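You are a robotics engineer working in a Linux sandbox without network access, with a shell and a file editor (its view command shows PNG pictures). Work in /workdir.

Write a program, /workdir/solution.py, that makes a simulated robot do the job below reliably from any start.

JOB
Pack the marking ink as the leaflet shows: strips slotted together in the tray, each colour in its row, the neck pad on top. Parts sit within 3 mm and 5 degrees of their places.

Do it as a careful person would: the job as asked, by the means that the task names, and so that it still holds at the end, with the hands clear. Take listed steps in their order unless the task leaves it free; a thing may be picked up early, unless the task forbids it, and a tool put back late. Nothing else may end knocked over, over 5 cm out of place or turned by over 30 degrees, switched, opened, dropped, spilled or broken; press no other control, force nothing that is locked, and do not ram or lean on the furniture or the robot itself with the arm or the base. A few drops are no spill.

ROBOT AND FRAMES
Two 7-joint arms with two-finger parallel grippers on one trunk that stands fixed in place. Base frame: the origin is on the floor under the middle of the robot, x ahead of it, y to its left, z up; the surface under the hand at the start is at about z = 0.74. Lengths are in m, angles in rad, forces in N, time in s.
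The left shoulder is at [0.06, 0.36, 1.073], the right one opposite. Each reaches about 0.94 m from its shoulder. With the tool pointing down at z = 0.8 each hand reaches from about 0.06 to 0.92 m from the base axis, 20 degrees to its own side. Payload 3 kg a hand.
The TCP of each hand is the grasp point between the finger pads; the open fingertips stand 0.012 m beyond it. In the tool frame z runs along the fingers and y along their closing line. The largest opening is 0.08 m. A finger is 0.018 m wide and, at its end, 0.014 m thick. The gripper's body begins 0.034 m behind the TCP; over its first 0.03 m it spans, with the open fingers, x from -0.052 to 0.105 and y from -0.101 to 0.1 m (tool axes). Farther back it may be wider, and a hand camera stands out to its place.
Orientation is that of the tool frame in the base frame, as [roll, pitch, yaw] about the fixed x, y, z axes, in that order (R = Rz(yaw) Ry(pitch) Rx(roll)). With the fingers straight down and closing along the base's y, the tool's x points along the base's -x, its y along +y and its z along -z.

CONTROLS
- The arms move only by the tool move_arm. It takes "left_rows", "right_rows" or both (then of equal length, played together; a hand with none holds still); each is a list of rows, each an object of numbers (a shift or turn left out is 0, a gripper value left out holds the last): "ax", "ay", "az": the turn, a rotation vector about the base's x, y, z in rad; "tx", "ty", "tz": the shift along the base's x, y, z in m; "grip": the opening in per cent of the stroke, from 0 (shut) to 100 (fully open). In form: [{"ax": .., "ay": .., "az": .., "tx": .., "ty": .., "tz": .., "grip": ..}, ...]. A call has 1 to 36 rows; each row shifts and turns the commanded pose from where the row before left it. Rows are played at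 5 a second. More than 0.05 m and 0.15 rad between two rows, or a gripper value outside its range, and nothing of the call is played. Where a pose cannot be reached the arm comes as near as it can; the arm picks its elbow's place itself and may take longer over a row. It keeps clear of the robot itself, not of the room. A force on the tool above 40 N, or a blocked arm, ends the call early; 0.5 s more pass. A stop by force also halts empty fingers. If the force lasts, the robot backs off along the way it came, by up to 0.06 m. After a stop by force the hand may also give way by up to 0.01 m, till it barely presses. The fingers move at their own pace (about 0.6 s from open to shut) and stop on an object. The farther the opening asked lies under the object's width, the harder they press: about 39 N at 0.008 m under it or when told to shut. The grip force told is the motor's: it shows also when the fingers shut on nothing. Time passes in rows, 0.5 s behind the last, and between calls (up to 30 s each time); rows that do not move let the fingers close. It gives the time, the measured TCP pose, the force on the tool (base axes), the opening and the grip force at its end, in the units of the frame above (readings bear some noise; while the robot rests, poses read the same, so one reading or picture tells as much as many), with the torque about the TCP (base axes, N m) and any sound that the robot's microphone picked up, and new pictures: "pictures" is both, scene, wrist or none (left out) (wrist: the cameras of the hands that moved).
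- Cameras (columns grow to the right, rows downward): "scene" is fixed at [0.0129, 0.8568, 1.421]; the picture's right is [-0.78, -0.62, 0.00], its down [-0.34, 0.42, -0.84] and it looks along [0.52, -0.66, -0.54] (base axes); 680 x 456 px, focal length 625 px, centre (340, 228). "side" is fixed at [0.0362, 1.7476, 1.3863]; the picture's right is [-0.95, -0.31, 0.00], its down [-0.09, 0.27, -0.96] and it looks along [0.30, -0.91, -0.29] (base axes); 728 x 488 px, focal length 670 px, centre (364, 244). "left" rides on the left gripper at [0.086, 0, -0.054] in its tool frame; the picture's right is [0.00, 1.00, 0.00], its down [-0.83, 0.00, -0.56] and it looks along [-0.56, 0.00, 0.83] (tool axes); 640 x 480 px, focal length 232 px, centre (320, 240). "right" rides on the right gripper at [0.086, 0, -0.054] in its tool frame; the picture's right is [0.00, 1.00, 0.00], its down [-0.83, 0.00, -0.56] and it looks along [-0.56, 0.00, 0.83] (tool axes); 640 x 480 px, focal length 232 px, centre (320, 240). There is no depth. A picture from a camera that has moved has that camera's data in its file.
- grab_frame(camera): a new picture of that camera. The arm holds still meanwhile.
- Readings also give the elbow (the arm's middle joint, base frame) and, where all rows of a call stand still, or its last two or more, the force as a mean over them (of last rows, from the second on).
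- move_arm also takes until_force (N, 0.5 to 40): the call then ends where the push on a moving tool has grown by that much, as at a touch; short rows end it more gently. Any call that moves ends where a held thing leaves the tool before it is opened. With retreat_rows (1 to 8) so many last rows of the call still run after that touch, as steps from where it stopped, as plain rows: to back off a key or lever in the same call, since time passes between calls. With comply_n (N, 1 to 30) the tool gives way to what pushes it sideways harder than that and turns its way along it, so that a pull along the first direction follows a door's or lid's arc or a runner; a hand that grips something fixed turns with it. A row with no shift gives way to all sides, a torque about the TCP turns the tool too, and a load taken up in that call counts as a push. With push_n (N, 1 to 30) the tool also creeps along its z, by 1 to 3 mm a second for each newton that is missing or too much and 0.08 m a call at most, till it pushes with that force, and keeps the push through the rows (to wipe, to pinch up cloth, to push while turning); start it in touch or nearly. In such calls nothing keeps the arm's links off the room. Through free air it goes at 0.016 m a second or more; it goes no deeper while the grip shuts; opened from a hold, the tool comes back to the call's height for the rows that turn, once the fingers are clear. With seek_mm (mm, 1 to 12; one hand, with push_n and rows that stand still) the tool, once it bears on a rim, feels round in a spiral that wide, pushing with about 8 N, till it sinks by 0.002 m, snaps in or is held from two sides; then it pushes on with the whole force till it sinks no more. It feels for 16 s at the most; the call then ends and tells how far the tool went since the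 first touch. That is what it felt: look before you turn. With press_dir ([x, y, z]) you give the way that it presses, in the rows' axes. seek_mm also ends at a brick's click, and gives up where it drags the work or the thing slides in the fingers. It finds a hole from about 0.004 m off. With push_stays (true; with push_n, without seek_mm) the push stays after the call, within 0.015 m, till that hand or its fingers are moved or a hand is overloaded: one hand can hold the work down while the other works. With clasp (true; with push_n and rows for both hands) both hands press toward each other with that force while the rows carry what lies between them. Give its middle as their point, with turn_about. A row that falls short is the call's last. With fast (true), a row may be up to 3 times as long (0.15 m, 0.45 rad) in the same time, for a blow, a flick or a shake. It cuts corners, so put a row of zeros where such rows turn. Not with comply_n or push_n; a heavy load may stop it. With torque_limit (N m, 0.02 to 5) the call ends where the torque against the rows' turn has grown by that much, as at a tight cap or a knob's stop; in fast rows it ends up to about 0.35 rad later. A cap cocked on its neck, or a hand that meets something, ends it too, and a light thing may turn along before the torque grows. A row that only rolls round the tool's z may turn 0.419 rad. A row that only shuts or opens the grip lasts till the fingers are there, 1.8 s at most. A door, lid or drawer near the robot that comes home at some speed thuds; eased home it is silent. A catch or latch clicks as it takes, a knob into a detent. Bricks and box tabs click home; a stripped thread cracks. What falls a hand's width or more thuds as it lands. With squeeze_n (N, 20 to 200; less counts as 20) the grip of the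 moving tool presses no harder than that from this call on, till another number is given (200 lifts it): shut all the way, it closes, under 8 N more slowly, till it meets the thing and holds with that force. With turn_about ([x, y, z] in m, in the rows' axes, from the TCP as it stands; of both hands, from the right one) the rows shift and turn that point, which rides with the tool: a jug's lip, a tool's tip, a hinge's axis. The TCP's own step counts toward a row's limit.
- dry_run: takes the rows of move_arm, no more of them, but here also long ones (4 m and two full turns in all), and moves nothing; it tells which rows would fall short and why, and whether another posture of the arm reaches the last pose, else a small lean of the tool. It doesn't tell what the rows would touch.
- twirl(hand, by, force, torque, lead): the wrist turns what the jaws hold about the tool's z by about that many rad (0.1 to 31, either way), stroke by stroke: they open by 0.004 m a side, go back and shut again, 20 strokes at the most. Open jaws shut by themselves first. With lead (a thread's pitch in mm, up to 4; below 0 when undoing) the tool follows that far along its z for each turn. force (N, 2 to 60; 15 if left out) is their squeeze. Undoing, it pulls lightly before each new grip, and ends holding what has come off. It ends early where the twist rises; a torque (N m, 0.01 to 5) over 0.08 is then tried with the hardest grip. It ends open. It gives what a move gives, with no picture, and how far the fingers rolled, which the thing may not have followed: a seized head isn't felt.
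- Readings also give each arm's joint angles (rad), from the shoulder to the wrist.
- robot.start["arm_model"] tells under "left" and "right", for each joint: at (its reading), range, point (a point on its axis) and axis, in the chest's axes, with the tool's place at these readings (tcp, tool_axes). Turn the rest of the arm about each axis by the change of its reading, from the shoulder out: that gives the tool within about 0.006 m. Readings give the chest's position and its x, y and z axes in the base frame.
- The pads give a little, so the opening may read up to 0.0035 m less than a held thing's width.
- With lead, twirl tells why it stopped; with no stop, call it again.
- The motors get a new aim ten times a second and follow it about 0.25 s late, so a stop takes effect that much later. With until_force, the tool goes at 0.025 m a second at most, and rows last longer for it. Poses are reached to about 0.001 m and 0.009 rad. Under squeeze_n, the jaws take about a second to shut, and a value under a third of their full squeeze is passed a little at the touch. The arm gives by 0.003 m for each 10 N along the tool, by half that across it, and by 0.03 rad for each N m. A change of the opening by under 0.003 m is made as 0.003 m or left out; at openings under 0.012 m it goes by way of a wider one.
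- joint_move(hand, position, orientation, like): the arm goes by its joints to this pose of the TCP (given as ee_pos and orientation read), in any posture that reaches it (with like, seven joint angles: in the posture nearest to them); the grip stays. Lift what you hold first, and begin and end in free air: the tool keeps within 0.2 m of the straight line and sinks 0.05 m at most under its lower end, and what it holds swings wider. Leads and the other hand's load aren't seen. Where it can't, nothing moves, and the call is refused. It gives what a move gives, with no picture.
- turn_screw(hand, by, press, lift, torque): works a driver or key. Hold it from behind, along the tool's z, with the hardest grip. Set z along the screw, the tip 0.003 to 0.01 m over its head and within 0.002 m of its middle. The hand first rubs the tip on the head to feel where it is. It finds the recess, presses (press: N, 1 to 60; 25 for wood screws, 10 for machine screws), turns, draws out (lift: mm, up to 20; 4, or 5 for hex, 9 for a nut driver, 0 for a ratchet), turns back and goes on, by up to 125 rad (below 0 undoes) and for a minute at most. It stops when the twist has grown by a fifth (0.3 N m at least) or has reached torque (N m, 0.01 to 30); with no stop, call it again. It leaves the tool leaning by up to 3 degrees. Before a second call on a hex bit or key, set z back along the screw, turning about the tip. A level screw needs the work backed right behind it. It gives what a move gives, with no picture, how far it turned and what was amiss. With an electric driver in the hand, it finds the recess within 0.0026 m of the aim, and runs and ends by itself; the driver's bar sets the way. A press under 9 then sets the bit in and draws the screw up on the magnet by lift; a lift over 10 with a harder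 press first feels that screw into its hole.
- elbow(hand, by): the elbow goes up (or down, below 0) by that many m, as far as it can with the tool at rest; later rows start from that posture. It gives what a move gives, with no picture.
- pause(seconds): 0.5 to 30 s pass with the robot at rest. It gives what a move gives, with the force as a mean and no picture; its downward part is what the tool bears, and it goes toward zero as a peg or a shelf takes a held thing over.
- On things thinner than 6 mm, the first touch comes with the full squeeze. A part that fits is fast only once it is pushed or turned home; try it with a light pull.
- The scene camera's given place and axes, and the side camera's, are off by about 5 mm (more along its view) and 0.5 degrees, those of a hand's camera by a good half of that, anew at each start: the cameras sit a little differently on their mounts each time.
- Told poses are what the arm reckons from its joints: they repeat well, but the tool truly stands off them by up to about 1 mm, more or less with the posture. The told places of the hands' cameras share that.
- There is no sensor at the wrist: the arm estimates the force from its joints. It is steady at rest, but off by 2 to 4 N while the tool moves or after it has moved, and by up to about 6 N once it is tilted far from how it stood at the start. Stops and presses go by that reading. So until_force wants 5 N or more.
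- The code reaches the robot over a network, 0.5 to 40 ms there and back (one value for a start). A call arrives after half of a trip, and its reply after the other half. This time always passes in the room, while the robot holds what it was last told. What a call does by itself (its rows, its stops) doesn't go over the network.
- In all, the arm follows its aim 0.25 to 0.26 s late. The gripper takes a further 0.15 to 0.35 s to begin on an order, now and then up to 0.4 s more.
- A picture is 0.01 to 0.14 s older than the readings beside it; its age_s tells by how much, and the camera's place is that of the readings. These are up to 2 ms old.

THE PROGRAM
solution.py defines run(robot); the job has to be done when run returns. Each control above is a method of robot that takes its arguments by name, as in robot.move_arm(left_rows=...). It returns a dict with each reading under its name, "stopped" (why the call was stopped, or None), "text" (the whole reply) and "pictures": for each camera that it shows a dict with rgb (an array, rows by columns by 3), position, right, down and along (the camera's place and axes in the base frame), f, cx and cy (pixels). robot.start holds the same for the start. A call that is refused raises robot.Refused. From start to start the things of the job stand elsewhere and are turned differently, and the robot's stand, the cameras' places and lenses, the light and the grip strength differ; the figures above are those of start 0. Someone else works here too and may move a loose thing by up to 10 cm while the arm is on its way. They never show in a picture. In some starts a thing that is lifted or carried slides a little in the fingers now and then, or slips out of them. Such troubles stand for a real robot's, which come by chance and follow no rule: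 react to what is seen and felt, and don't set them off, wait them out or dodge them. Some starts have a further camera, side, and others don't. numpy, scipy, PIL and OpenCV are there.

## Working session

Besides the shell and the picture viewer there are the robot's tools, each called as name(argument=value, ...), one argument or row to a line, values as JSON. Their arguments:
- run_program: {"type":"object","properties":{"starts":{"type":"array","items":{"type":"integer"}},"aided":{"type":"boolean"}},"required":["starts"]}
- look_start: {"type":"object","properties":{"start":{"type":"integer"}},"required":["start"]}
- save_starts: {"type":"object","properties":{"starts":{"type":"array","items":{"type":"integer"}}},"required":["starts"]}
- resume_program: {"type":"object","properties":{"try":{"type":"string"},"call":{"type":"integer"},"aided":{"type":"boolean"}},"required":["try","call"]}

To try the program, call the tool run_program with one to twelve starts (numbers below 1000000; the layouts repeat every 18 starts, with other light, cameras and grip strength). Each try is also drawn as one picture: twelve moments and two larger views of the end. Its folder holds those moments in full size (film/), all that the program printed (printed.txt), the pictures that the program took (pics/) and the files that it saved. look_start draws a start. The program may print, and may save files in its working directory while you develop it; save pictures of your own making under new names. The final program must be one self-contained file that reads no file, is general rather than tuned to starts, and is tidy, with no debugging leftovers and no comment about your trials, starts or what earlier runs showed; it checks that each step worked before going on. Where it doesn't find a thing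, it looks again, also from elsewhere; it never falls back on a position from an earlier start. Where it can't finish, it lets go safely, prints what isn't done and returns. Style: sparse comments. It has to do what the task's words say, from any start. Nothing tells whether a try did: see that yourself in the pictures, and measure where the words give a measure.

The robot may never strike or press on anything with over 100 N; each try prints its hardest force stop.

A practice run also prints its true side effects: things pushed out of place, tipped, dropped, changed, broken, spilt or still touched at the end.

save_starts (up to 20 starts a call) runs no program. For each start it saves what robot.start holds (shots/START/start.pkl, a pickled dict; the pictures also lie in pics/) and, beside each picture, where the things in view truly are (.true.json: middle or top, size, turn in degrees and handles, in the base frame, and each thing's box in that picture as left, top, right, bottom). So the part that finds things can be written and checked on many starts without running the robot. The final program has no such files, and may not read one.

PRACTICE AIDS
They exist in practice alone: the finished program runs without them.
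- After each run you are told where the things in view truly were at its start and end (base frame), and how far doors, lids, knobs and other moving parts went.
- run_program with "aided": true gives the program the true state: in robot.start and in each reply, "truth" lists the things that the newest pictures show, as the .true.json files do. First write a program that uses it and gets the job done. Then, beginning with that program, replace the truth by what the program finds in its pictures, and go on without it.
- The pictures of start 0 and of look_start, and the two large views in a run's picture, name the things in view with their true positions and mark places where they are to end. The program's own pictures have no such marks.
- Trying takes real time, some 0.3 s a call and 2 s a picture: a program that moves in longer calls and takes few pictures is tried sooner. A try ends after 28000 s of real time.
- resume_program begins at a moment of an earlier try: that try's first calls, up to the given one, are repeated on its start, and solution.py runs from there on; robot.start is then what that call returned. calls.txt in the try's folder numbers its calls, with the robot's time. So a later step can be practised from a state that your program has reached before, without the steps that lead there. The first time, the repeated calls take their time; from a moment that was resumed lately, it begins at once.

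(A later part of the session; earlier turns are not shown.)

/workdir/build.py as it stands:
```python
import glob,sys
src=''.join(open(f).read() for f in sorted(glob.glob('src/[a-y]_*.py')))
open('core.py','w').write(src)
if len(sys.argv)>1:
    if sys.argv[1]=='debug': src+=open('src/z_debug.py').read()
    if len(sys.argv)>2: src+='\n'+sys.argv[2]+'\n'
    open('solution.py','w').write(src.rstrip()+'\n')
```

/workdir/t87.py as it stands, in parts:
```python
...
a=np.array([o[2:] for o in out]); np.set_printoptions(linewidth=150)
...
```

```bash
cd /workdir && python build.py final && wc -l solution.py && awk 'length>120{print FILENAME": "FNR": "length}' solution.py; grep -nE "open\(|pickle|truth|debug|DEBUG|os\.|import " solution.py; python -m pyflakes solution.py 2>&1 | head; sed -n 1,30p solution.py; cp solution.py final_a.py
```

```text
1836 solution.py
2:import collections
3:import contextlib
4:import copy
5:import itertools
7:import cv2
8:import numpy as np
9:from scipy import ndimage
10:from scipy.spatial import Delaunay, cKDTree
11:from scipy.spatial.transform import Rotation
python3.13: No module named pyflakes
"""Pack the marking ink: divider strips, bottles by colour, neck pad. Sees with the wrist cameras only."""
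import collections
import contextlib
import copy
import itertools

import cv2
import numpy as np
from scipy import ndimage
from scipy.spatial import Delaunay, cKDTree
from scipy.spatial.transform import Rotation

TABLE = 0.74
PITCH = 0.047
RIM = 0.07
STRIP_HEIGHT = 0.066
BOTTLE_HEIGHT = 0.096
INKS = ("black", "blue", "red", "green")
PARTS = {"long strip": 2, "short strip": 3, **{ink + " bottle": 3 for ink in INKS}, "neck pad": 1}
DOWN = np.diag([-1.0, 1.0, -1.0, 1.0])


class Trouble(Exception):
    """A step did not work; it may be tried again."""


class Stuck(Trouble):
    """No way to go on is known."""
```

run_program(
  starts=[306,307,308,309,310,311,312,313,314],
)

```text
start 306: the program ran to its end; ended at 515 s after 278 calls; force stops 0; side effects: none; picture: runs/042_start306/film.png
truly, at the start (base frame, m): bottle tray middle [0.623, 0.145, 0.775], turned 7.0 degrees; long strip middle [0.591, 0.471, 0.785], turned -93.0 degrees; long strip middle [0.631, 0.469, 0.785], turned -93.0 degrees; short strip middle [0.471, 0.478, 0.785], turned -93.0 degrees; short strip middle [0.511, 0.476, 0.785], turned -93.0 degrees; short strip middle [0.551, 0.473, 0.785], turned -93.0 degrees; black marking ink bottle middle [0.359, -0.192, 0.788], turned 108.0 degrees; black marking ink bottle middle [0.641, -0.145, 0.788], turned 147.0 degrees; black marking ink bottle middle [0.541, -0.025, 0.788], turned 42.0 degrees; blue marking ink bottle middle [0.56, -0.262, 0.788], turned 59.0 degrees; blue marking ink bottle middle [0.434, -0.04, 0.788], turned 154.0 degrees; blue marking ink bottle middle [0.755, -0.304, 0.788], turned 13.0 degrees; red marking ink bottle middle [0.347, -0.057, 0.788], turned -23.0 degrees; red marking ink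 bottle middle [0.818, -0.098, 0.788], turned 54.0 degrees; red marking ink bottle middle [0.562, -0.11, 0.788], turned -119.0 degrees; green marking ink bottle middle [0.69, -0.242, 0.788], turned -178.0 degrees
truly, at the end (base frame, m): bottle tray middle [0.624, 0.146, 0.775], turned 6.0 degrees; long strip middle [0.622, 0.17, 0.777], turned -174.0 degrees; long strip middle [0.627, 0.123, 0.777], turned -174.0 degrees; short strip middle [0.578, 0.141, 0.777], turned 96.0 degrees; short strip middle [0.625, 0.146, 0.777], turned 96.0 degrees; short strip middle [0.672, 0.151, 0.777], turned 96.0 degrees; black marking ink bottle middle [0.699, 0.108, 0.792], turned 133.0 degrees; black marking ink bottle middle [0.69, 0.201, 0.792], turned 146.0 degrees; black marking ink bottle middle [0.695, 0.154, 0.792], turned 63.0 degrees; blue marking ink bottle middle [0.643, 0.196, 0.792], turned 73.0 degrees; blue marking ink bottle middle [0.653, 0.102, 0.792], turned 175.0 degrees; blue marking ink bottle middle [0.649, 0.149, 0.792], turned 57.0 degrees; red marking ink bottle middle [0.607, 0.097, 0.792], turned 6.0 degrees; red marking ink bottle middle [0.601, 0.144, 0.792], turned 83.0 degrees; red marking ink bottle middle [0.596, 0.19, 0.792], turned -90.0 degrees; green marking ink bottle middle [0.549, 0.186, 0.792], turned -135.0 degrees

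start 307: the program ran to its end; ended at 530 s after 307 calls; force stops 0; side effects: none; picture: runs/042_start307/film.png
truly, at the start (base frame, m): bottle tray middle [0.534, 0.176, 0.775], turned 109.0 degrees; long strip middle [0.485, 0.413, 0.785], turned -99.0 degrees; long strip middle [0.524, 0.407, 0.785], turned -99.0 degrees; short strip middle [0.366, 0.432, 0.785], turned -99.0 degrees; short strip middle [0.406, 0.426, 0.785], turned -99.0 degrees; short strip middle [0.445, 0.419, 0.785], turned -99.0 degrees; black marking ink bottle middle [0.497, -0.114, 0.788], turned -147.0 degrees; black marking ink bottle middle [0.653, -0.106, 0.788], turned -15.0 degrees; black marking ink bottle middle [0.758, -0.188, 0.788], turned -43.0 degrees; blue marking ink bottle middle [0.641, -0.32, 0.788], turned -115.0 degrees; blue marking ink bottle middle [0.357, -0.202, 0.788], turned -44.0 degrees; blue marking ink bottle middle [0.508, -0.214, 0.788], turned -109.0 degrees; red marking ink bottle middle [0.251, -0.143, 0.788], turned -19.0 degrees; red marking ink bottle middle [0.496, -0.021, 0.788], turned -143.0 degrees; red marking ink bottle middle [0.346, -0.101, 0.788], turned -117.0 degrees; green marking ink bottle middle [0.569, -0.064, 0.788], turned 81.0 degrees
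truly, at the end (base frame, m): bottle tray middle [0.535, 0.176, 0.775], turned 109.0 degrees; long strip middle [0.513, 0.169, 0.777], turned 109.0 degrees; long strip middle [0.557, 0.184, 0.777], turned 109.0 degrees; short strip middle [0.55, 0.132, 0.777], turned -161.0 degrees; short strip middle [0.535, 0.176, 0.777], turned -161.0 degrees; short strip middle [0.52, 0.22, 0.777], turned -161.0 degrees; black marking ink bottle middle [0.557, 0.257, 0.792], turned -114.0 degrees; black marking ink bottle middle [0.468, 0.226, 0.792], turned 4.0 degrees; black marking ink bottle middle [0.513, 0.243, 0.792], turned -2.0 degrees; blue marking ink bottle middle [0.528, 0.198, 0.792], turned -59.0 degrees; blue marking ink bottle middle [0.572, 0.212, 0.792], turned -10.0 degrees; blue marking ink bottle middle [0.483, 0.183, 0.792], turned -60.0 degrees; red marking ink bottle middle [0.499, 0.139, 0.792], turned 22.0 degrees; red marking ink bottle middle [0.588, 0.169, 0.792], turned -132.0 degrees; red marking ink bottle middle [0.544, 0.154, 0.792], turned -83.0 degrees; green marking ink bottle middle [0.559, 0.108, 0.792], turned 92.0 degrees

start 308: the program ran to its end; ended at 535 s after 305 calls; force stops 0; side effects: none; picture: runs/042_start308/film.png
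truly, at the start (base frame, m): bottle tray middle [0.733, 0.082, 0.775], turned -87.0 degrees; long strip middle [0.775, 0.384, 0.785], turned -85.0 degrees; long strip middle [0.815, 0.387, 0.785], turned -85.0 degrees; short strip middle [0.656, 0.373, 0.785], turned -85.0 degrees; short strip middle [0.696, 0.377, 0.785], turned -85.0 degrees; short strip middle [0.736, 0.38, 0.785], turned -85.0 degrees; black marking ink bottle middle [0.466, -0.072, 0.788], turned -43.0 degrees; black marking ink bottle middle [0.763, -0.214, 0.788], turned -179.0 degrees; black marking ink bottle middle [0.476, -0.171, 0.788], turned 8.0 degrees; blue marking ink bottle middle [0.853, 0.051, 0.788], turned 23.0 degrees; blue marking ink bottle middle [0.531, 0.012, 0.788], turned -134.0 degrees; blue marking ink bottle middle [0.567, -0.246, 0.788], turned -170.0 degrees; red marking ink bottle middle [0.668, -0.092, 0.788], turned 23.0 degrees; red marking ink bottle middle [0.593, -0.121, 0.788], turned 21.0 degrees; red marking ink bottle middle [0.918, -0.154, 0.788], turned 88.0 degrees; green marking ink bottle middle [0.665, -0.171, 0.788], turned -39.0 degrees
truly, at the end (base frame, m): bottle tray middle [0.733, 0.08, 0.775], turned -87.0 degrees; long strip middle [0.709, 0.08, 0.777], turned -87.0 degrees; long strip middle [0.756, 0.082, 0.777], turned -87.0 degrees; short strip middle [0.731, 0.128, 0.777], turned 3.0 degrees; short strip middle [0.733, 0.081, 0.777], turned 3.0 degrees; short strip middle [0.735, 0.034, 0.777], turned -177.0 degrees; black marking ink bottle middle [0.73, 0.15, 0.792], turned -17.0 degrees; black marking ink bottle middle [0.777, 0.153, 0.792], turned -130.0 degrees; black marking ink bottle middle [0.683, 0.148, 0.792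], turned 40.0 degrees; blue marking ink bottle middle [0.733, 0.104, 0.792], turned 86.0 degrees; blue marking ink bottle middle [0.686, 0.101, 0.792], turned -139.0 degrees; blue marking ink bottle middle [0.779, 0.106, 0.792], turned -167.0 degrees; red marking ink bottle middle [0.734, 0.055, 0.792], turned 18.0 degrees; red marking ink bottle middle [0.687, 0.053, 0.792], turned 24.0 degrees; red marking ink bottle middle [0.782, 0.059, 0.792], turned 129.0 degrees; green marking ink bottle middle [0.737, 0.011, 0.792], turned -6.0 degrees

start 309: the program ran to its end; ended at 480 s after 272 calls; force stops 0; side effects: none; picture: runs/042_start309/film.png
truly, at the start (base frame, m): bottle tray middle [0.747, 0.008, 0.775], turned 91.0 degrees; long strip middle [0.756, 0.256, 0.785], turned -101.0 degrees; long strip middle [0.795, 0.248, 0.785], turned -101.0 degrees; short strip middle [0.638, 0.278, 0.785], turned -101.0 degrees; short strip middle [0.677, 0.271, 0.785], turned -101.0 degrees; short strip middle [0.717, 0.263, 0.785], turned -101.0 degrees; black marking ink bottle middle [0.819, -0.318, 0.788], turned 95.0 degrees; black marking ink bottle middle [0.468, -0.314, 0.788], turned -71.0 degrees; black marking ink bottle middle [0.663, -0.312, 0.788], turned 111.0 degrees; blue marking ink bottle middle [0.754, -0.222, 0.788], turned -138.0 degrees; blue marking ink bottle middle [0.682, -0.396, 0.788], turned -55.0 degrees; blue marking ink bottle middle [0.441, -0.146, 0.788], turned 95.0 degrees; red marking ink bottle middle [0.584, -0.161, 0.788], turned 175.0 degrees; red marking ink bottle middle [0.515, -0.155, 0.788], turned 156.0 degrees; red marking ink bottle middle [0.416, -0.233, 0.788], turned 112.0 degrees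; green marking ink bottle middle [0.825, -0.235, 0.788], turned 32.0 degrees
truly, at the end (base frame, m): bottle tray middle [0.749, 0.008, 0.775], turned 92.0 degrees; long strip middle [0.772, 0.009, 0.777], turned -88.0 degrees; long strip middle [0.725, 0.008, 0.777], turned -88.0 degrees; short strip middle [0.75, -0.039, 0.777], turned 1.0 degrees; short strip middle [0.749, 0.008, 0.777], turned 2.0 degrees; short strip middle [0.748, 0.055, 0.777], turned 2.0 degrees; black marking ink bottle middle [0.795, 0.079, 0.792], turned 127.0 degrees; black marking ink bottle middle [0.701, 0.077, 0.792], turned -33.0 degrees; black marking ink bottle middle [0.746, 0.08, 0.792], turned -59.0 degrees; blue marking ink bottle middle [0.796, 0.033, 0.792], turned -24.0 degrees; blue marking ink bottle middle [0.749, 0.032, 0.792], turned -8.0 degrees; blue marking ink bottle middle [0.702, 0.03, 0.792], turned 111.0 degrees; red marking ink bottle middle [0.703, -0.016, 0.792], turned -161.0 degrees; red marking ink bottle middle [0.75, -0.015, 0.792], turned 180.0 degrees; red marking ink bottle middle [0.797, -0.015, 0.792], turned 137.0 degrees; green marking ink bottle middle [0.798, -0.06, 0.792], turned 71.0 degrees

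start 310: the program ran to its end; ended at 501 s after 288 calls; force stops 0; side effects: none; picture: runs/042_start310/film.png
truly, at the start (base frame, m): bottle tray middle [0.557, -0.044, 0.775], turned -84.0 degrees; long strip middle [0.451, 0.238, 0.785], turned -63.0 degrees; long strip middle [0.487, 0.256, 0.785], turned -63.0 degrees; short strip middle [0.344, 0.184, 0.785], turned -63.0 degrees; short strip middle [0.379, 0.202, 0.785], turned -63.0 degrees; short strip middle [0.415, 0.22, 0.785], turned -63.0 degrees; black marking ink bottle middle [0.688, -0.032, 0.788], turned -136.0 degrees; black marking ink bottle middle [0.516, -0.275, 0.788], turned 121.0 degrees; black marking ink bottle middle [0.62, -0.207, 0.788], turned -74.0 degrees; blue marking ink bottle middle [0.68, -0.117, 0.788], turned -78.0 degrees; blue marking ink bottle middle [0.512, -0.349, 0.788], turned -15.0 degrees; blue marking ink bottle middle [0.549, -0.205, 0.788], turned 22.0 degrees; red marking ink bottle middle [0.629, -0.449, 0.788], turned -136.0 degrees; red marking ink bottle middle [0.44, -0.301, 0.788], turned -5.0 degrees; red marking ink bottle middle [0.447, -0.417, 0.788], turned 86.0 degrees; green marking ink bottle middle [0.691, -0.201, 0.788], turned -10.0 degrees
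truly, at the end (base frame, m): bottle tray middle [0.559, -0.044, 0.775], turned -84.0 degrees; long strip middle [0.536, -0.046, 0.777], turned -84.0 degrees; long strip middle [0.583, -0.041, 0.777], turned -84.0 degrees; short strip middle [0.564, -0.09, 0.777], turned 6.0 degrees; short strip middle [0.554, 0.003, 0.777], turned 6.0 degrees; short strip middle [0.56, -0.044, 0.777], turned 6.0 degrees; black marking ink bottle middle [0.599, 0.031, 0.792], turned -137.0 degrees; black marking ink bottle middle [0.506, 0.021, 0.792], turned 158.0 degrees; black marking ink bottle middle [0.551, 0.027, 0.792], turned -52.0 degrees; blue marking ink bottle middle [0.51, -0.025, 0.792], turned -49.0 degrees; blue marking ink bottle middle [0.557, -0.02, 0.792], turned 37.0 degrees; blue marking ink bottle middle [0.604, -0.014, 0.792], turned 58.0 degrees; red marking ink bottle middle [0.609, -0.062, 0.792], turned -77.0 degrees; red marking ink bottle middle [0.562, -0.068, 0.792], turned 38.0 degrees; red marking ink bottle middle [0.516, -0.072, 0.792], turned 145.0 degrees; green marking ink bottle middle [0.521, -0.118, 0.792], turned 27.0 degrees

start 311: the program ran to its end; ended at 1304 s after 610 calls; force stops 0; side effects: none; picture: runs/042_start311/film.png
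truly, at the start (base frame, m): bottle tray middle [0.676, 0.041, 0.775], turned 96.0 degrees; long strip middle [0.697, 0.312, 0.785], turned -67.0 degrees; long strip middle [0.734, 0.327, 0.785], turned -67.0 degrees; short strip middle [0.586, 0.266, 0.785], turned -67.0 degrees; short strip middle [0.623, 0.281, 0.785], turned -67.0 degrees; short strip middle [0.66, 0.297, 0.785], turned -67.0 degrees; black marking ink bottle middle [0.645, -0.132, 0.788], turned 112.0 degrees; black marking ink bottle middle [0.67, -0.319, 0.788], turned -17.0 degrees; black marking ink bottle middle [0.853, -0.301, 0.788], turned -100.0 degrees; blue marking ink bottle middle [0.755, -0.155, 0.788], turned -22.0 degrees; blue marking ink bottle middle [0.737, -0.427, 0.788], turned 49.0 degrees; blue marking ink bottle middle [0.402, -0.138, 0.788], turned 113.0 degrees; red marking ink bottle middle [0.577, -0.195, 0.788], turned -2.0 degrees; red marking ink bottle middle [0.443, -0.336, 0.788], turned -72.0 degrees; red marking ink bottle middle [0.573, -0.332, 0.788], turned -129.0 degrees; green marking ink bottle middle [0.59, -0.45, 0.788], turned -103.0 degrees
truly, at the end (base frame, m): bottle tray middle [0.68, 0.039, 0.775], turned 96.0 degrees; long strip middle [0.657, 0.036, 0.777], turned -84.0 degrees; long strip middle [0.703, 0.041, 0.777], turned -84.0 degrees; short strip middle [0.675, 0.086, 0.777], turned 6.0 degrees; short strip middle [0.68, 0.039, 0.777], turned 6.0 degrees; short strip middle [0.684, -0.008, 0.777], turned 6.0 degrees; black marking ink bottle middle [0.626, 0.105, 0.792], turned 125.0 degrees; black marking ink bottle middle [0.719, 0.114, 0.792], turned 173.0 degrees; black marking ink bottle middle [0.673, 0.109, 0.792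], turned -71.0 degrees; blue marking ink bottle middle [0.631, 0.057, 0.792], turned -1.0 degrees; blue marking ink bottle middle [0.724, 0.066, 0.792], turned 108.0 degrees; blue marking ink bottle middle [0.677, 0.062, 0.792], turned 126.0 degrees; red marking ink bottle middle [0.729, 0.02, 0.792], turned -38.0 degrees; red marking ink bottle middle [0.682, 0.015, 0.792], turned -22.0 degrees; red marking ink bottle middle [0.636, 0.01, 0.792], turned -78.0 degrees; green marking ink bottle middle [0.734, -0.027, 0.792], turned -45.0 degrees
Stopped, since not all parts can be found. Not packed: 1 x neck pad

start 312: the program ran to its end; ended at 510 s after 294 calls; force stops 0; side effects: none; picture: runs/042_start312/film.png
truly, at the start (base frame, m): bottle tray middle [0.582, 0.04, 0.775], turned -91.0 degrees; long strip middle [0.504, 0.272, 0.785], turned -89.0 degrees; long strip middle [0.544, 0.273, 0.785], turned -89.0 degrees; short strip middle [0.384, 0.269, 0.785], turned -89.0 degrees; short strip middle [0.424, 0.27, 0.785], turned -89.0 degrees; short strip middle [0.464, 0.271, 0.785], turned -89.0 degrees; black marking ink bottle middle [0.64, -0.181, 0.788], turned 89.0 degrees; black marking ink bottle middle [0.483, -0.38, 0.788], turned -173.0 degrees; black marking ink bottle middle [0.389, -0.125, 0.788], turned 103.0 degrees; blue marking ink bottle middle [0.499, -0.153, 0.788], turned -124.0 degrees; blue marking ink bottle middle [0.7, -0.249, 0.788], turned 74.0 degrees; blue marking ink bottle middle [0.435, -0.304, 0.788], turned -86.0 degrees; red marking ink bottle middle [0.573, -0.241, 0.788], turned -36.0 degrees; red marking ink bottle middle [0.737, 0.084, 0.788], turned 30.0 degrees; red marking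 ink bottle middle [0.687, -0.443, 0.788], turned -172.0 degrees; green marking ink bottle middle [0.37, -0.269, 0.788], turned 157.0 degrees
truly, at the end (base frame, m): bottle tray middle [0.584, 0.039, 0.775], turned -91.0 degrees; long strip middle [0.56, 0.04, 0.777], turned -91.0 degrees; long strip middle [0.607, 0.04, 0.777], turned -91.0 degrees; short strip middle [0.583, -0.007, 0.777], turned 179.0 degrees; short strip middle [0.585, 0.087, 0.777], turned -1.0 degrees; short strip middle [0.584, 0.04, 0.777], turned -1.0 degrees; black marking ink bottle middle [0.586, 0.11, 0.792], turned 119.0 degrees; black marking ink bottle middle [0.633, 0.109, 0.792], turned -136.0 degrees; black marking ink bottle middle [0.538, 0.111, 0.792], turned 110.0 degrees; blue marking ink bottle middle [0.537, 0.064, 0.792], turned -118.0 degrees; blue marking ink bottle middle [0.631, 0.064, 0.792], turned 111.0 degrees; blue marking ink bottle middle [0.585, 0.063, 0.792], turned -60.0 degrees; red marking ink bottle middle [0.584, 0.016, 0.792], turned -7.0 degrees; red marking ink bottle middle [0.631, 0.014, 0.792], turned 7.0 degrees; red marking ink bottle middle [0.537, 0.018, 0.792], turned -121.0 degrees; green marking ink bottle middle [0.582, -0.031, 0.792], turned 178.0 degrees

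start 313: the program ran to its end; ended at 503 s after 289 calls; force stops 0; side effects: none; picture: runs/042_start313/film.png
truly, at the start (base frame, m): bottle tray middle [0.586, 0.184, 0.775], turned 43.0 degrees; long strip middle [0.563, 0.423, 0.785], turned -83.0 degrees; long strip middle [0.603, 0.427, 0.785], turned -83.0 degrees; short strip middle [0.444, 0.409, 0.785], turned -83.0 degrees; short strip middle [0.484, 0.413, 0.785], turned -83.0 degrees; short strip middle [0.523, 0.418, 0.785], turned -83.0 degrees; black marking ink bottle middle [0.752, -0.054, 0.788], turned -125.0 degrees; black marking ink bottle middle [0.806, -0.169, 0.788], turned 95.0 degrees; black marking ink bottle middle [0.719, -0.148, 0.788], turned -157.0 degrees; blue marking ink bottle middle [0.641, 0.011, 0.788], turned 89.0 degrees; blue marking ink bottle middle [0.459, -0.027, 0.788], turned 109.0 degrees; blue marking ink bottle middle [0.337, -0.133, 0.788], turned -144.0 degrees; red marking ink bottle middle [0.626, -0.289, 0.788], turned -174.0 degrees; red marking ink bottle middle [0.56, -0.101, 0.788], turned -87.0 degrees; red marking ink bottle middle [0.46, -0.141, 0.788], turned 165.0 degrees; green marking ink bottle middle [0.581, 0.001, 0.788], turned 94.0 degrees
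truly, at the end (base frame, m): bottle tray middle [0.587, 0.183, 0.775], turned 43.0 degrees; long strip middle [0.604, 0.166, 0.777], turned -137.0 degrees; long strip middle [0.572, 0.201, 0.777], turned 43.0 degrees; short strip middle [0.622, 0.215, 0.777], turned -47.0 degrees; short strip middle [0.588, 0.183, 0.777], turned -47.0 degrees; short strip middle [0.553, 0.151, 0.777], turned -47.0 degrees; black marking ink bottle middle [0.607, 0.265, 0.792], turned -135.0 degrees; black marking ink bottle middle [0.641, 0.23, 0.792], turned 145.0 degrees; black marking ink bottle middle [0.672, 0.196, 0.792], turned -25.0 degrees; blue marking ink bottle middle [0.637, 0.164, 0.792], turned 117.0 degrees; blue marking ink bottle middle [0.606, 0.199, 0.792], turned 151.0 degrees; blue marking ink bottle middle [0.573, 0.234, 0.792], turned -86.0 degrees; red marking ink bottle middle [0.602, 0.133, 0.792], turned 176.0 degrees; red marking ink bottle middle [0.57, 0.167, 0.792], turned -45.0 degrees; red marking ink bottle middle [0.538, 0.202, 0.792], turned -146.0 degrees; green marking ink bottle middle [0.567, 0.101, 0.792], turned 98.0 degrees

start 314: the program ran to its end; ended at 461 s after 277 calls; force stops 0; side effects: none; picture: runs/042_start314/film.png
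truly, at the start (base frame, m): bottle tray middle [0.559, 0.04, 0.775], turned -84.0 degrees; long strip middle [0.45, 0.26, 0.785], turned -85.0 degrees; long strip middle [0.49, 0.264, 0.785], turned -85.0 degrees; short strip middle [0.33, 0.249, 0.785], turned -85.0 degrees; short strip middle [0.37, 0.253, 0.785], turned -85.0 degrees; short strip middle [0.41, 0.256, 0.785], turned -85.0 degrees; black marking ink bottle middle [0.69, -0.083, 0.788], turned 157.0 degrees; black marking ink bottle middle [0.386, -0.1, 0.788], turned 170.0 degrees; black marking ink bottle middle [0.819, -0.193, 0.788], turned -3.0 degrees; blue marking ink bottle middle [0.574, -0.402, 0.788], turned -81.0 degrees; blue marking ink bottle middle [0.539, -0.179, 0.788], turned -70.0 degrees; blue marking ink bottle middle [0.42, -0.253, 0.788], turned 165.0 degrees; red marking ink bottle middle [0.537, -0.102, 0.788], turned -180.0 degrees; red marking ink bottle middle [0.624, -0.11, 0.788], turned 8.0 degrees; red marking ink bottle middle [0.464, -0.148, 0.788], turned 164.0 degrees; green marking ink bottle middle [0.741, -0.176, 0.788], turned 120.0 degrees
truly, at the end (base frame, m): bottle tray middle [0.56, 0.039, 0.775], turned -84.0 degrees; long strip middle [0.537, 0.037, 0.777], turned -84.0 degrees; long strip middle [0.584, 0.042, 0.777], turned -84.0 degrees; short strip middle [0.561, 0.039, 0.777], turned -174.0 degrees; short strip middle [0.565, -0.007, 0.777], turned -174.0 degrees; short strip middle [0.555, 0.085, 0.777], turned 6.0 degrees; black marking ink bottle middle [0.507, 0.103, 0.792], turned 178.0 degrees; black marking ink bottle middle [0.553, 0.109, 0.792], turned 177.0 degrees; black marking ink bottle middle [0.599, 0.113, 0.792],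 turned 26.0 degrees; blue marking ink bottle middle [0.606, 0.066, 0.792], turned -22.0 degrees; blue marking ink bottle middle [0.558, 0.062, 0.792], turned -41.0 degrees; blue marking ink bottle middle [0.512, 0.056, 0.792], turned -159.0 degrees; red marking ink bottle middle [0.611, 0.02, 0.792], turned 179.0 degrees; red marking ink bottle middle [0.518, 0.01, 0.792], turned 37.0 degrees; red marking ink bottle middle [0.564, 0.014, 0.792], turned -174.0 degrees; green marking ink bottle middle [0.569, -0.032, 0.792], turned 157.0 degrees
```

View /workdir/runs/042_start311/film.png

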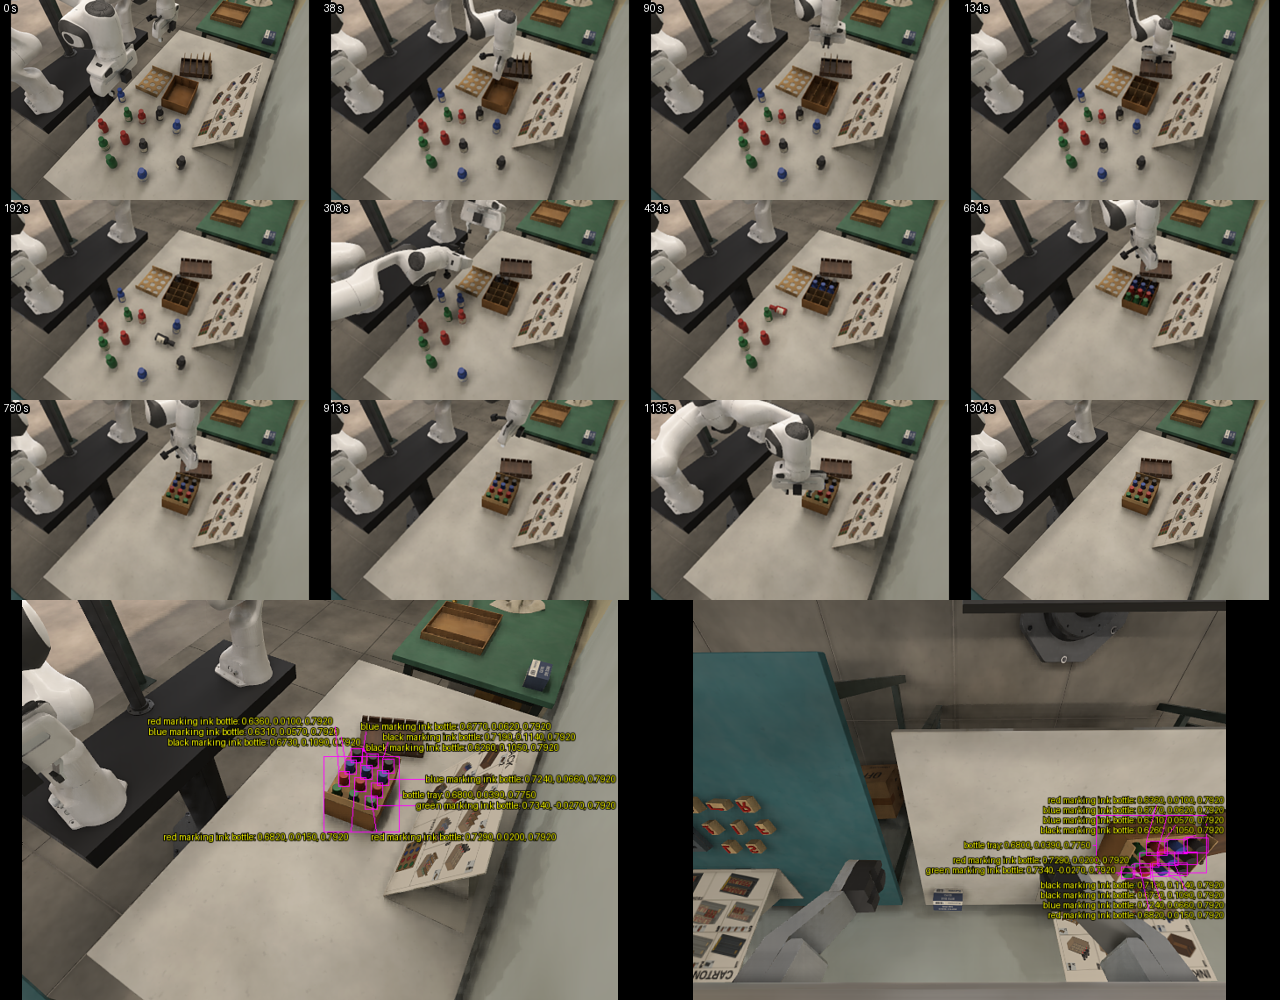

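```bash
cd /workdir; ls runs/042_start311; sed -n 255,330p runs/042_start311/calls.txt | cut -c1-150 | awk 'NR%1==0' | head -50; ls runs/042_start311/pics | tail -3;  ls runs/042_start311/pics | wc -l
```

```text
calls.txt
film
film.png
pics
printed.txt
solution.py
255 457.4 s dry_run
256 460.1 s move_arm
257 460.1 s dry_run
258 464.1 s move_arm
259 464.1 s dry_run
260 466.8 s move_arm
261 479.8 s dry_run
262 481.9 s move_arm
263 483.3 s move_arm
264 485.2 s move_arm
265 486.4 s move_arm
266 487.7 s move_arm
267 487.8 s dry_run
268 490.3 s move_arm
269 491.3 s move_arm
270 495.4 s move_arm
271 497.3 s move_arm
272 498.6 s move_arm
273 499.6 s dry_run
274 502.3 s move_arm
275 503.7 s move_arm
276 505.6 s move_arm
277 506.8 s move_arm
278 508.1 s move_arm
279 508.1 s dry_run
280 511.1 s move_arm
281 512.0 s move_arm
282 516.2 s move_arm
283 518.0 s move_arm
284 519.4 s move_arm
285 521.1 s dry_run
286 523.5 s move_arm
287 524.9 s move_arm
288 526.8 s move_arm
289 527.8 s move_arm
290 529.3 s move_arm
291 529.4 s dry_run
292 532.7 s move_arm
293 533.6 s move_arm
294 537.8 s move_arm
295 539.3 s move_arm
296 540.8 s move_arm
297 542.0 s dry_run
298 548.1 s move_arm
299 552.5 s move_arm
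300 554.4 s move_arm
301 555.5 s move_arm
302 556.8 s move_arm
303 556.9 s dry_run
304 557.0 s dry_run
668_right.png
669_right.json
669_right.png
564
```

```bash
cd /workdir && awk '$2>660 && $2<800' runs/042_start311/calls.txt | tr '\n' ';' | sed 's/ s move_arm//g; s/ s dry_run/d/g'; echo; ls runs/042_start311/pics | grep png | tr '\n' ' ' | sed 's/.png//g; s/_right/r/g; s/_left/l/g' | tail -c 900; echo; cat runs/042_start311/pics/668_right.json; sed -n 268,285p src/f_job.py >/dev/null; grep -n "def check_grasp" -A48 src/f_job.py
```

```text
360 660.6;361 660.6d;362 664.5;363 664.5d;364 666.6;365 666.7d;366 668.8;367 668.8d;368 671.0;369 671.0d;370 673.5;371 674.4d;372 679.1;373 680.5;374 682.4;375 683.6;376 685.0;377 685.0d;378 686.9;379 688.5;380 691.3;381 692.2;382 693.3;383 693.4d;384 695.7;385 695.7d;386 697.8;387 697.9d;388 700.0;389 700.0d;390 702.1;391 702.1d;392 704.7;393 704.7d;394 708.0;395 708.0d;396 710.8;397 710.8d;398 714.7;399 714.7d;400 717.4;401 721.6;402 724.7;403 727.9;404 731.0;405 733.9;406 735.2d;407 739.7;408 739.7d;409 741.8;410 741.9d;411 744.0;412 744.0d;413 746.1;414 746.1d;415 748.6;416 748.7d;417 750.7;418 750.8d;419 756.3;420 756.3d;421 759.0;422 759.0d;423 761.8;424 761.8d;425 765.7;426 765.8d;427 768.5;428 776.1;429 776.1d;430 780.0;431 780.0d;432 782.1;433 782.2d;434 784.3;435 784.3d;436 786.5;437 786.5d;438 789.0;439 789.0d;440 792.4;441 792.4d;442 795.1;443 795.1d;444 799.1;445 799.1d;
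299r 301r 303r 306r 310r 314r 316r 318r 323r 327r 329r 331r 335r 340r 342r 344r 349r 354r 357l 359l 363l 367l 369l 372l 376l 380l 383r 385r 389r 394r 396r 398r 402r 406r 409l 412l 414l 416l 418l 420l 422l 426l 430l 432l 434l 436l 439l 441l 443l 445l 447l 449l 450l 451l 453r 454r 456r 459r 461r 463r 465r 467r 469r 471r 473r 475r 477r 480l 483l 485l 487l 489l 491l 493l 495l 497l 498l 499l 501r 502r 504r 505r 508l 509l 510l 511l 514r 515r 516r 517r 519l 520l 521l 522l 525r 526r 527r 528r 530l 531l 534r 536r 538r 540r 542r 544r 546r 548r 551r 554l 556l 558l 560l 562l 564l 566l 568l 570l 571l 572l 575r 576r 577r 578r 580l 581l 582l 583l 585r 586r 587r 589r 591l 592l 593l 594l 596r 597r 598r 599r 601l 602l 605r 608r 610r 612r 614r 616r 618r 620r 622r 625l 627l 629l 631l 633l 635l 637l 639l 641l 642l 644l 646r 647r 648r 649r 652l 653l 654l 655l 657r 658r 659r 661r 663l 664l 665l 666l 668r 669r 
{"position": [0.4039, -0.2815, 1.1373], "right": [-0.0036, 1.0, 0.0013], "down": [0.9558, 0.0031, 0.294], "along": [0.294, 0.0023, -0.9558], "f": 231.7, "cx": 320.0, "cy": 240.0, "age_s": 0.089}313:    def check_grasp(self, hand, view):
314-        """Measure how the load now sits in the fingers."""
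315-        thing, T = hand.load, view.tool @ inverse(hand.grasp.T)
316-        if not hand.holding:
317-            raise Trouble(f"the {thing.name} has left the hand")
318-        if isinstance(thing, Strip):
319-            view = view.behind([other.body for other in self.bench.things()])
320-            match = fit(thing, [view], T, (.002, .001, 0, 0, 0, .005), view.tool, (20, 10, 5, 3))
321-            if match.clash > .6:
322-                hand.grasp = hand.grasp._replace(use="hold")
323-                raise Trouble(f"the {thing.name} sits askew in the fingers")
324-            T = T @ frame(((inverse(T) @ match.T)[0, 3], 0, 0))
325-        elif isinstance(thing, Pad):
326-            match = fit(thing, [view], T, (.003, .002, .002, .01, .02, .01), view.tool)
327-            T = match.T if match.good else T
328-        hand.grasp = hand.grasp._replace(T=inverse(T) @ view.tool)
329-
330-    def viewpoint(self, hand, T):
331-        """From where to look at the load and its place: a little aside, where the load would hide too much."""
332-        over = carried(T @ hand.grasp.T, hand.load, hand.grasp)
333-        aside = {Pad: -.06 * T[:3, 0], Strip: .045 * over[:3, 0] * (1, 1, 0)}.get(type(hand.load), np.zeros(3))
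334-        for part in (1, .6, .3):
335-            there = moved(over, *aside * part)
336-            if hand.stretch(there) < .711 and clearance(there, .04, self.bench.obstacles()) > .01:
337-                return there
338-        return over
339-
340-    def put(self, hand, T, anchor=None):
341-        """Carry the load to the pose T, which moves with the anchor; let it down, let go and look."""
342-        bench, thing = self.bench, hand.load
343-        if thing.tint == "card":
344-            thing.astray = False
345-        view = self.travel(hand, self.viewpoint(hand, T), look=True)
346-        self.check_grasp(hand, view)
347-        if anchor:
348-            at = inverse(anchor.T) @ T
349-            bench.refresh(anchor, hand.unmasked(view), .01)
350-            T = anchor.T @ at
351-        pose = T @ hand.grasp.T
352-        over = carried(pose, thing, hand.grasp)
353-        via = [over] if apart(over, hand.aim) > .006 else []
354-        hand.go(*via, moved(pose, dz=thing.entry + .018))
355-        for nudge in NUDGES:
356-            if nudge.any():
357-                hand.go(moved(hand.aim, dz=.008), moved(pose, *T[:3, :3] @ nudge + (0, 0, early + .005)))
358-            early = hand.feel(moved(pose, *T[:3, :3] @ nudge - (0, 0, .003)))
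359-            if early < thing.leeway - .013 * nudge.any():
360-                break
361-        else:
```

```bash
cd /workdir && cat > pv.py <<'E'
import sys,glob,cv2,numpy as np,json
d=sys.argv[1]; a,b=int(sys.argv[2]),int(sys.argv[3]); sc=float(sys.argv[4]) if len(sys.argv)>4 else .5
fs=[f for f in sorted(glob.glob(f'runs/{d}/pics/*.png')) if a<=int(f.split('/')[-1][:3])<=b]
ims=[]
for f in fs:
    im=cv2.resize(cv2.imread(f),None,fx=sc,fy=sc,interpolation=cv2.INTER_AREA); cv2.putText(im,f.split('/')[-1][:-4],(3,im.shape[0]-5),0,.5,(0,255,255),1); ims.append(im)
n=int(1280/ims[0].shape[1])
while len(ims)%n and len(ims)>n: ims.append(ims[0]*0)
cv2.imwrite('v/a.png',np.vstack([np.hstack(ims[i:i+n]) for i in range(0,len(ims),n)]))
E
python pv.py 042_start311 420 449; grep -n "class View" -A75 src/c_see.py | head -120
```

```text
21:class View:
22-    def __init__(self, picture, mount, tool_pose, opening):
23-        self.mount, self.tool, self.opening = mount, tool_pose, opening
24-        u, _, vt = np.linalg.svd(np.c_[picture["right"], picture["down"], picture["along"]])
25-        self.told = frame(picture["position"])
26-        self.told[:3, :3] = u @ vt
27-        self.f = picture["f"]
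28-        self.centre = np.array([picture["cx"], picture["cy"]]) - .5
29-        rgb = cv2.GaussianBlur(np.asarray(picture["rgb"], np.float32), (0, 0), .7)
30-        self.size = rgb.shape[:2]
31-        upper = rgb[:self.size[0] * 5 // 8:4, ::4].reshape(-1, 3)
32-        pale = upper.min(1)
33-        low, high = np.percentile(pale, [80, 97])
34-        self.rgb = rgb / np.median(upper[(pale >= low) & (pale <= high)], 0)
35-        self.tints, self.traced = {}, []
36-        hand = [apply(tool_pose, p) for p in finger_parts(opening)]
37-        blind = cv2.dilate(self.paint(hand), np.ones((13, 13), np.uint8))
38-        blind[int(self.project(apply(tool_pose, [(.031, 0, -.034)]))[0, 1]):] = 1
39-        self.free = 1 - blind.astype(np.float32)
40-
41-    @property
42-    def T(self):
43-        return self.told @ self.mount.T
44-
45-    def project(self, points):
46-        q = apply(inverse(self.T), points)
47-        return self.centre + self.f * q[:, :2] / np.maximum(q[:, 2:], .01)
48-
49-    def paint(self, parts):
50-        mask = np.zeros(self.size, np.uint8)
51-        for part in parts:
52-            cv2.fillConvexPoly(mask, cv2.convexHull((self.project(part) * 8).round().astype(np.int32)), 1, 8, 3)
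53-        return mask
54-
55-    def distance(self, point):
56-        return np.linalg.norm(point - self.T[:3, 3])
57-
58-    def behind(self, parts):
59-        """The same view without the pixels that these convex parts cover."""
60-        other = copy.copy(self)
61-        other.free = self.free * (1 - cv2.dilate(self.paint(parts), np.ones((9, 9), np.uint8)))
62-        return other
63-
64-    def tint(self, name):
65-        """How much each pixel looks like the named material, 0 to 1."""
66-        if not self.tints:
67-            r, g, b = cv2.split(np.log(self.rgb + .03))
68-            warm, light = r - g, (r + g + b) / 3
69-            chroma, hue = np.hypot(warm, g - b), np.arctan2(g - b, warm)
70-
71-            def hued(degrees, width, strength):
72-                off = np.degrees(abs(wrap(hue - np.float32(np.radians(degrees)))))
73-                return ramp(chroma, .6 * strength, strength) * ramp(off, 1.4 * width, width)
74-
75-            t = dict(card=hued(57, 20, .28), red=hued(3, 18, .55), green=hued(150, 25, .32), blue=hued(-115, 25, .4),
76-                     black=ramp(chroma, .2, .12) * ramp(light, -.45, -.8),
77-                     rack=hued(18, 24, .17) * ramp(chroma, .6, .45) * ramp(light, -.4, -.7),
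78-                     bare=ramp(chroma, .2, .12) * ramp(light, -.65, -.4))
79-            t["pale"] = t["bare"] * ramp(light, -.45, -.3)
80-            t["tray"] = t["card"] * ramp(warm, .25, .3)
81-            t["brown"] = np.minimum(t["card"] + t["rack"], 1)
82-            t["ink"] = t["red"] + t["green"] + t["blue"]
83-            t["print"] = 1 - t["bare"]
84-            self.tints.update(t)
85-        return self.tints[name]
86-
87-    def lines(self):
88-        """The straight edges beside card: the ends of the longer ones, and a picture of their doubled angles."""
89-        if not self.traced:
90-            light = np.clip(80 * np.log(self.rgb[..., 1:].mean(2) + .05) + 230, 0, 255).astype(np.uint8)
91-            ends = cv2.createLineSegmentDetector(0, 1.0, .6, 1.0).detect(light)[0]
92-            ends = np.zeros((0, 2, 2)) if ends is None else ends.reshape(-1, 2, 2)
93-            along, middle = ends[:, 1] - ends[:, 0], ends.mean(1)
94-            card = np.maximum(*(sample(self.tint("card"), middle + side * square(along)) for side in (-2.5, 2.5)))
95-            length = np.linalg.norm(along, axis=1) * (card > .5) * (sample(self.free, middle) > .9)
96-            field = np.zeros((*self.size, 2), np.float32)
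```

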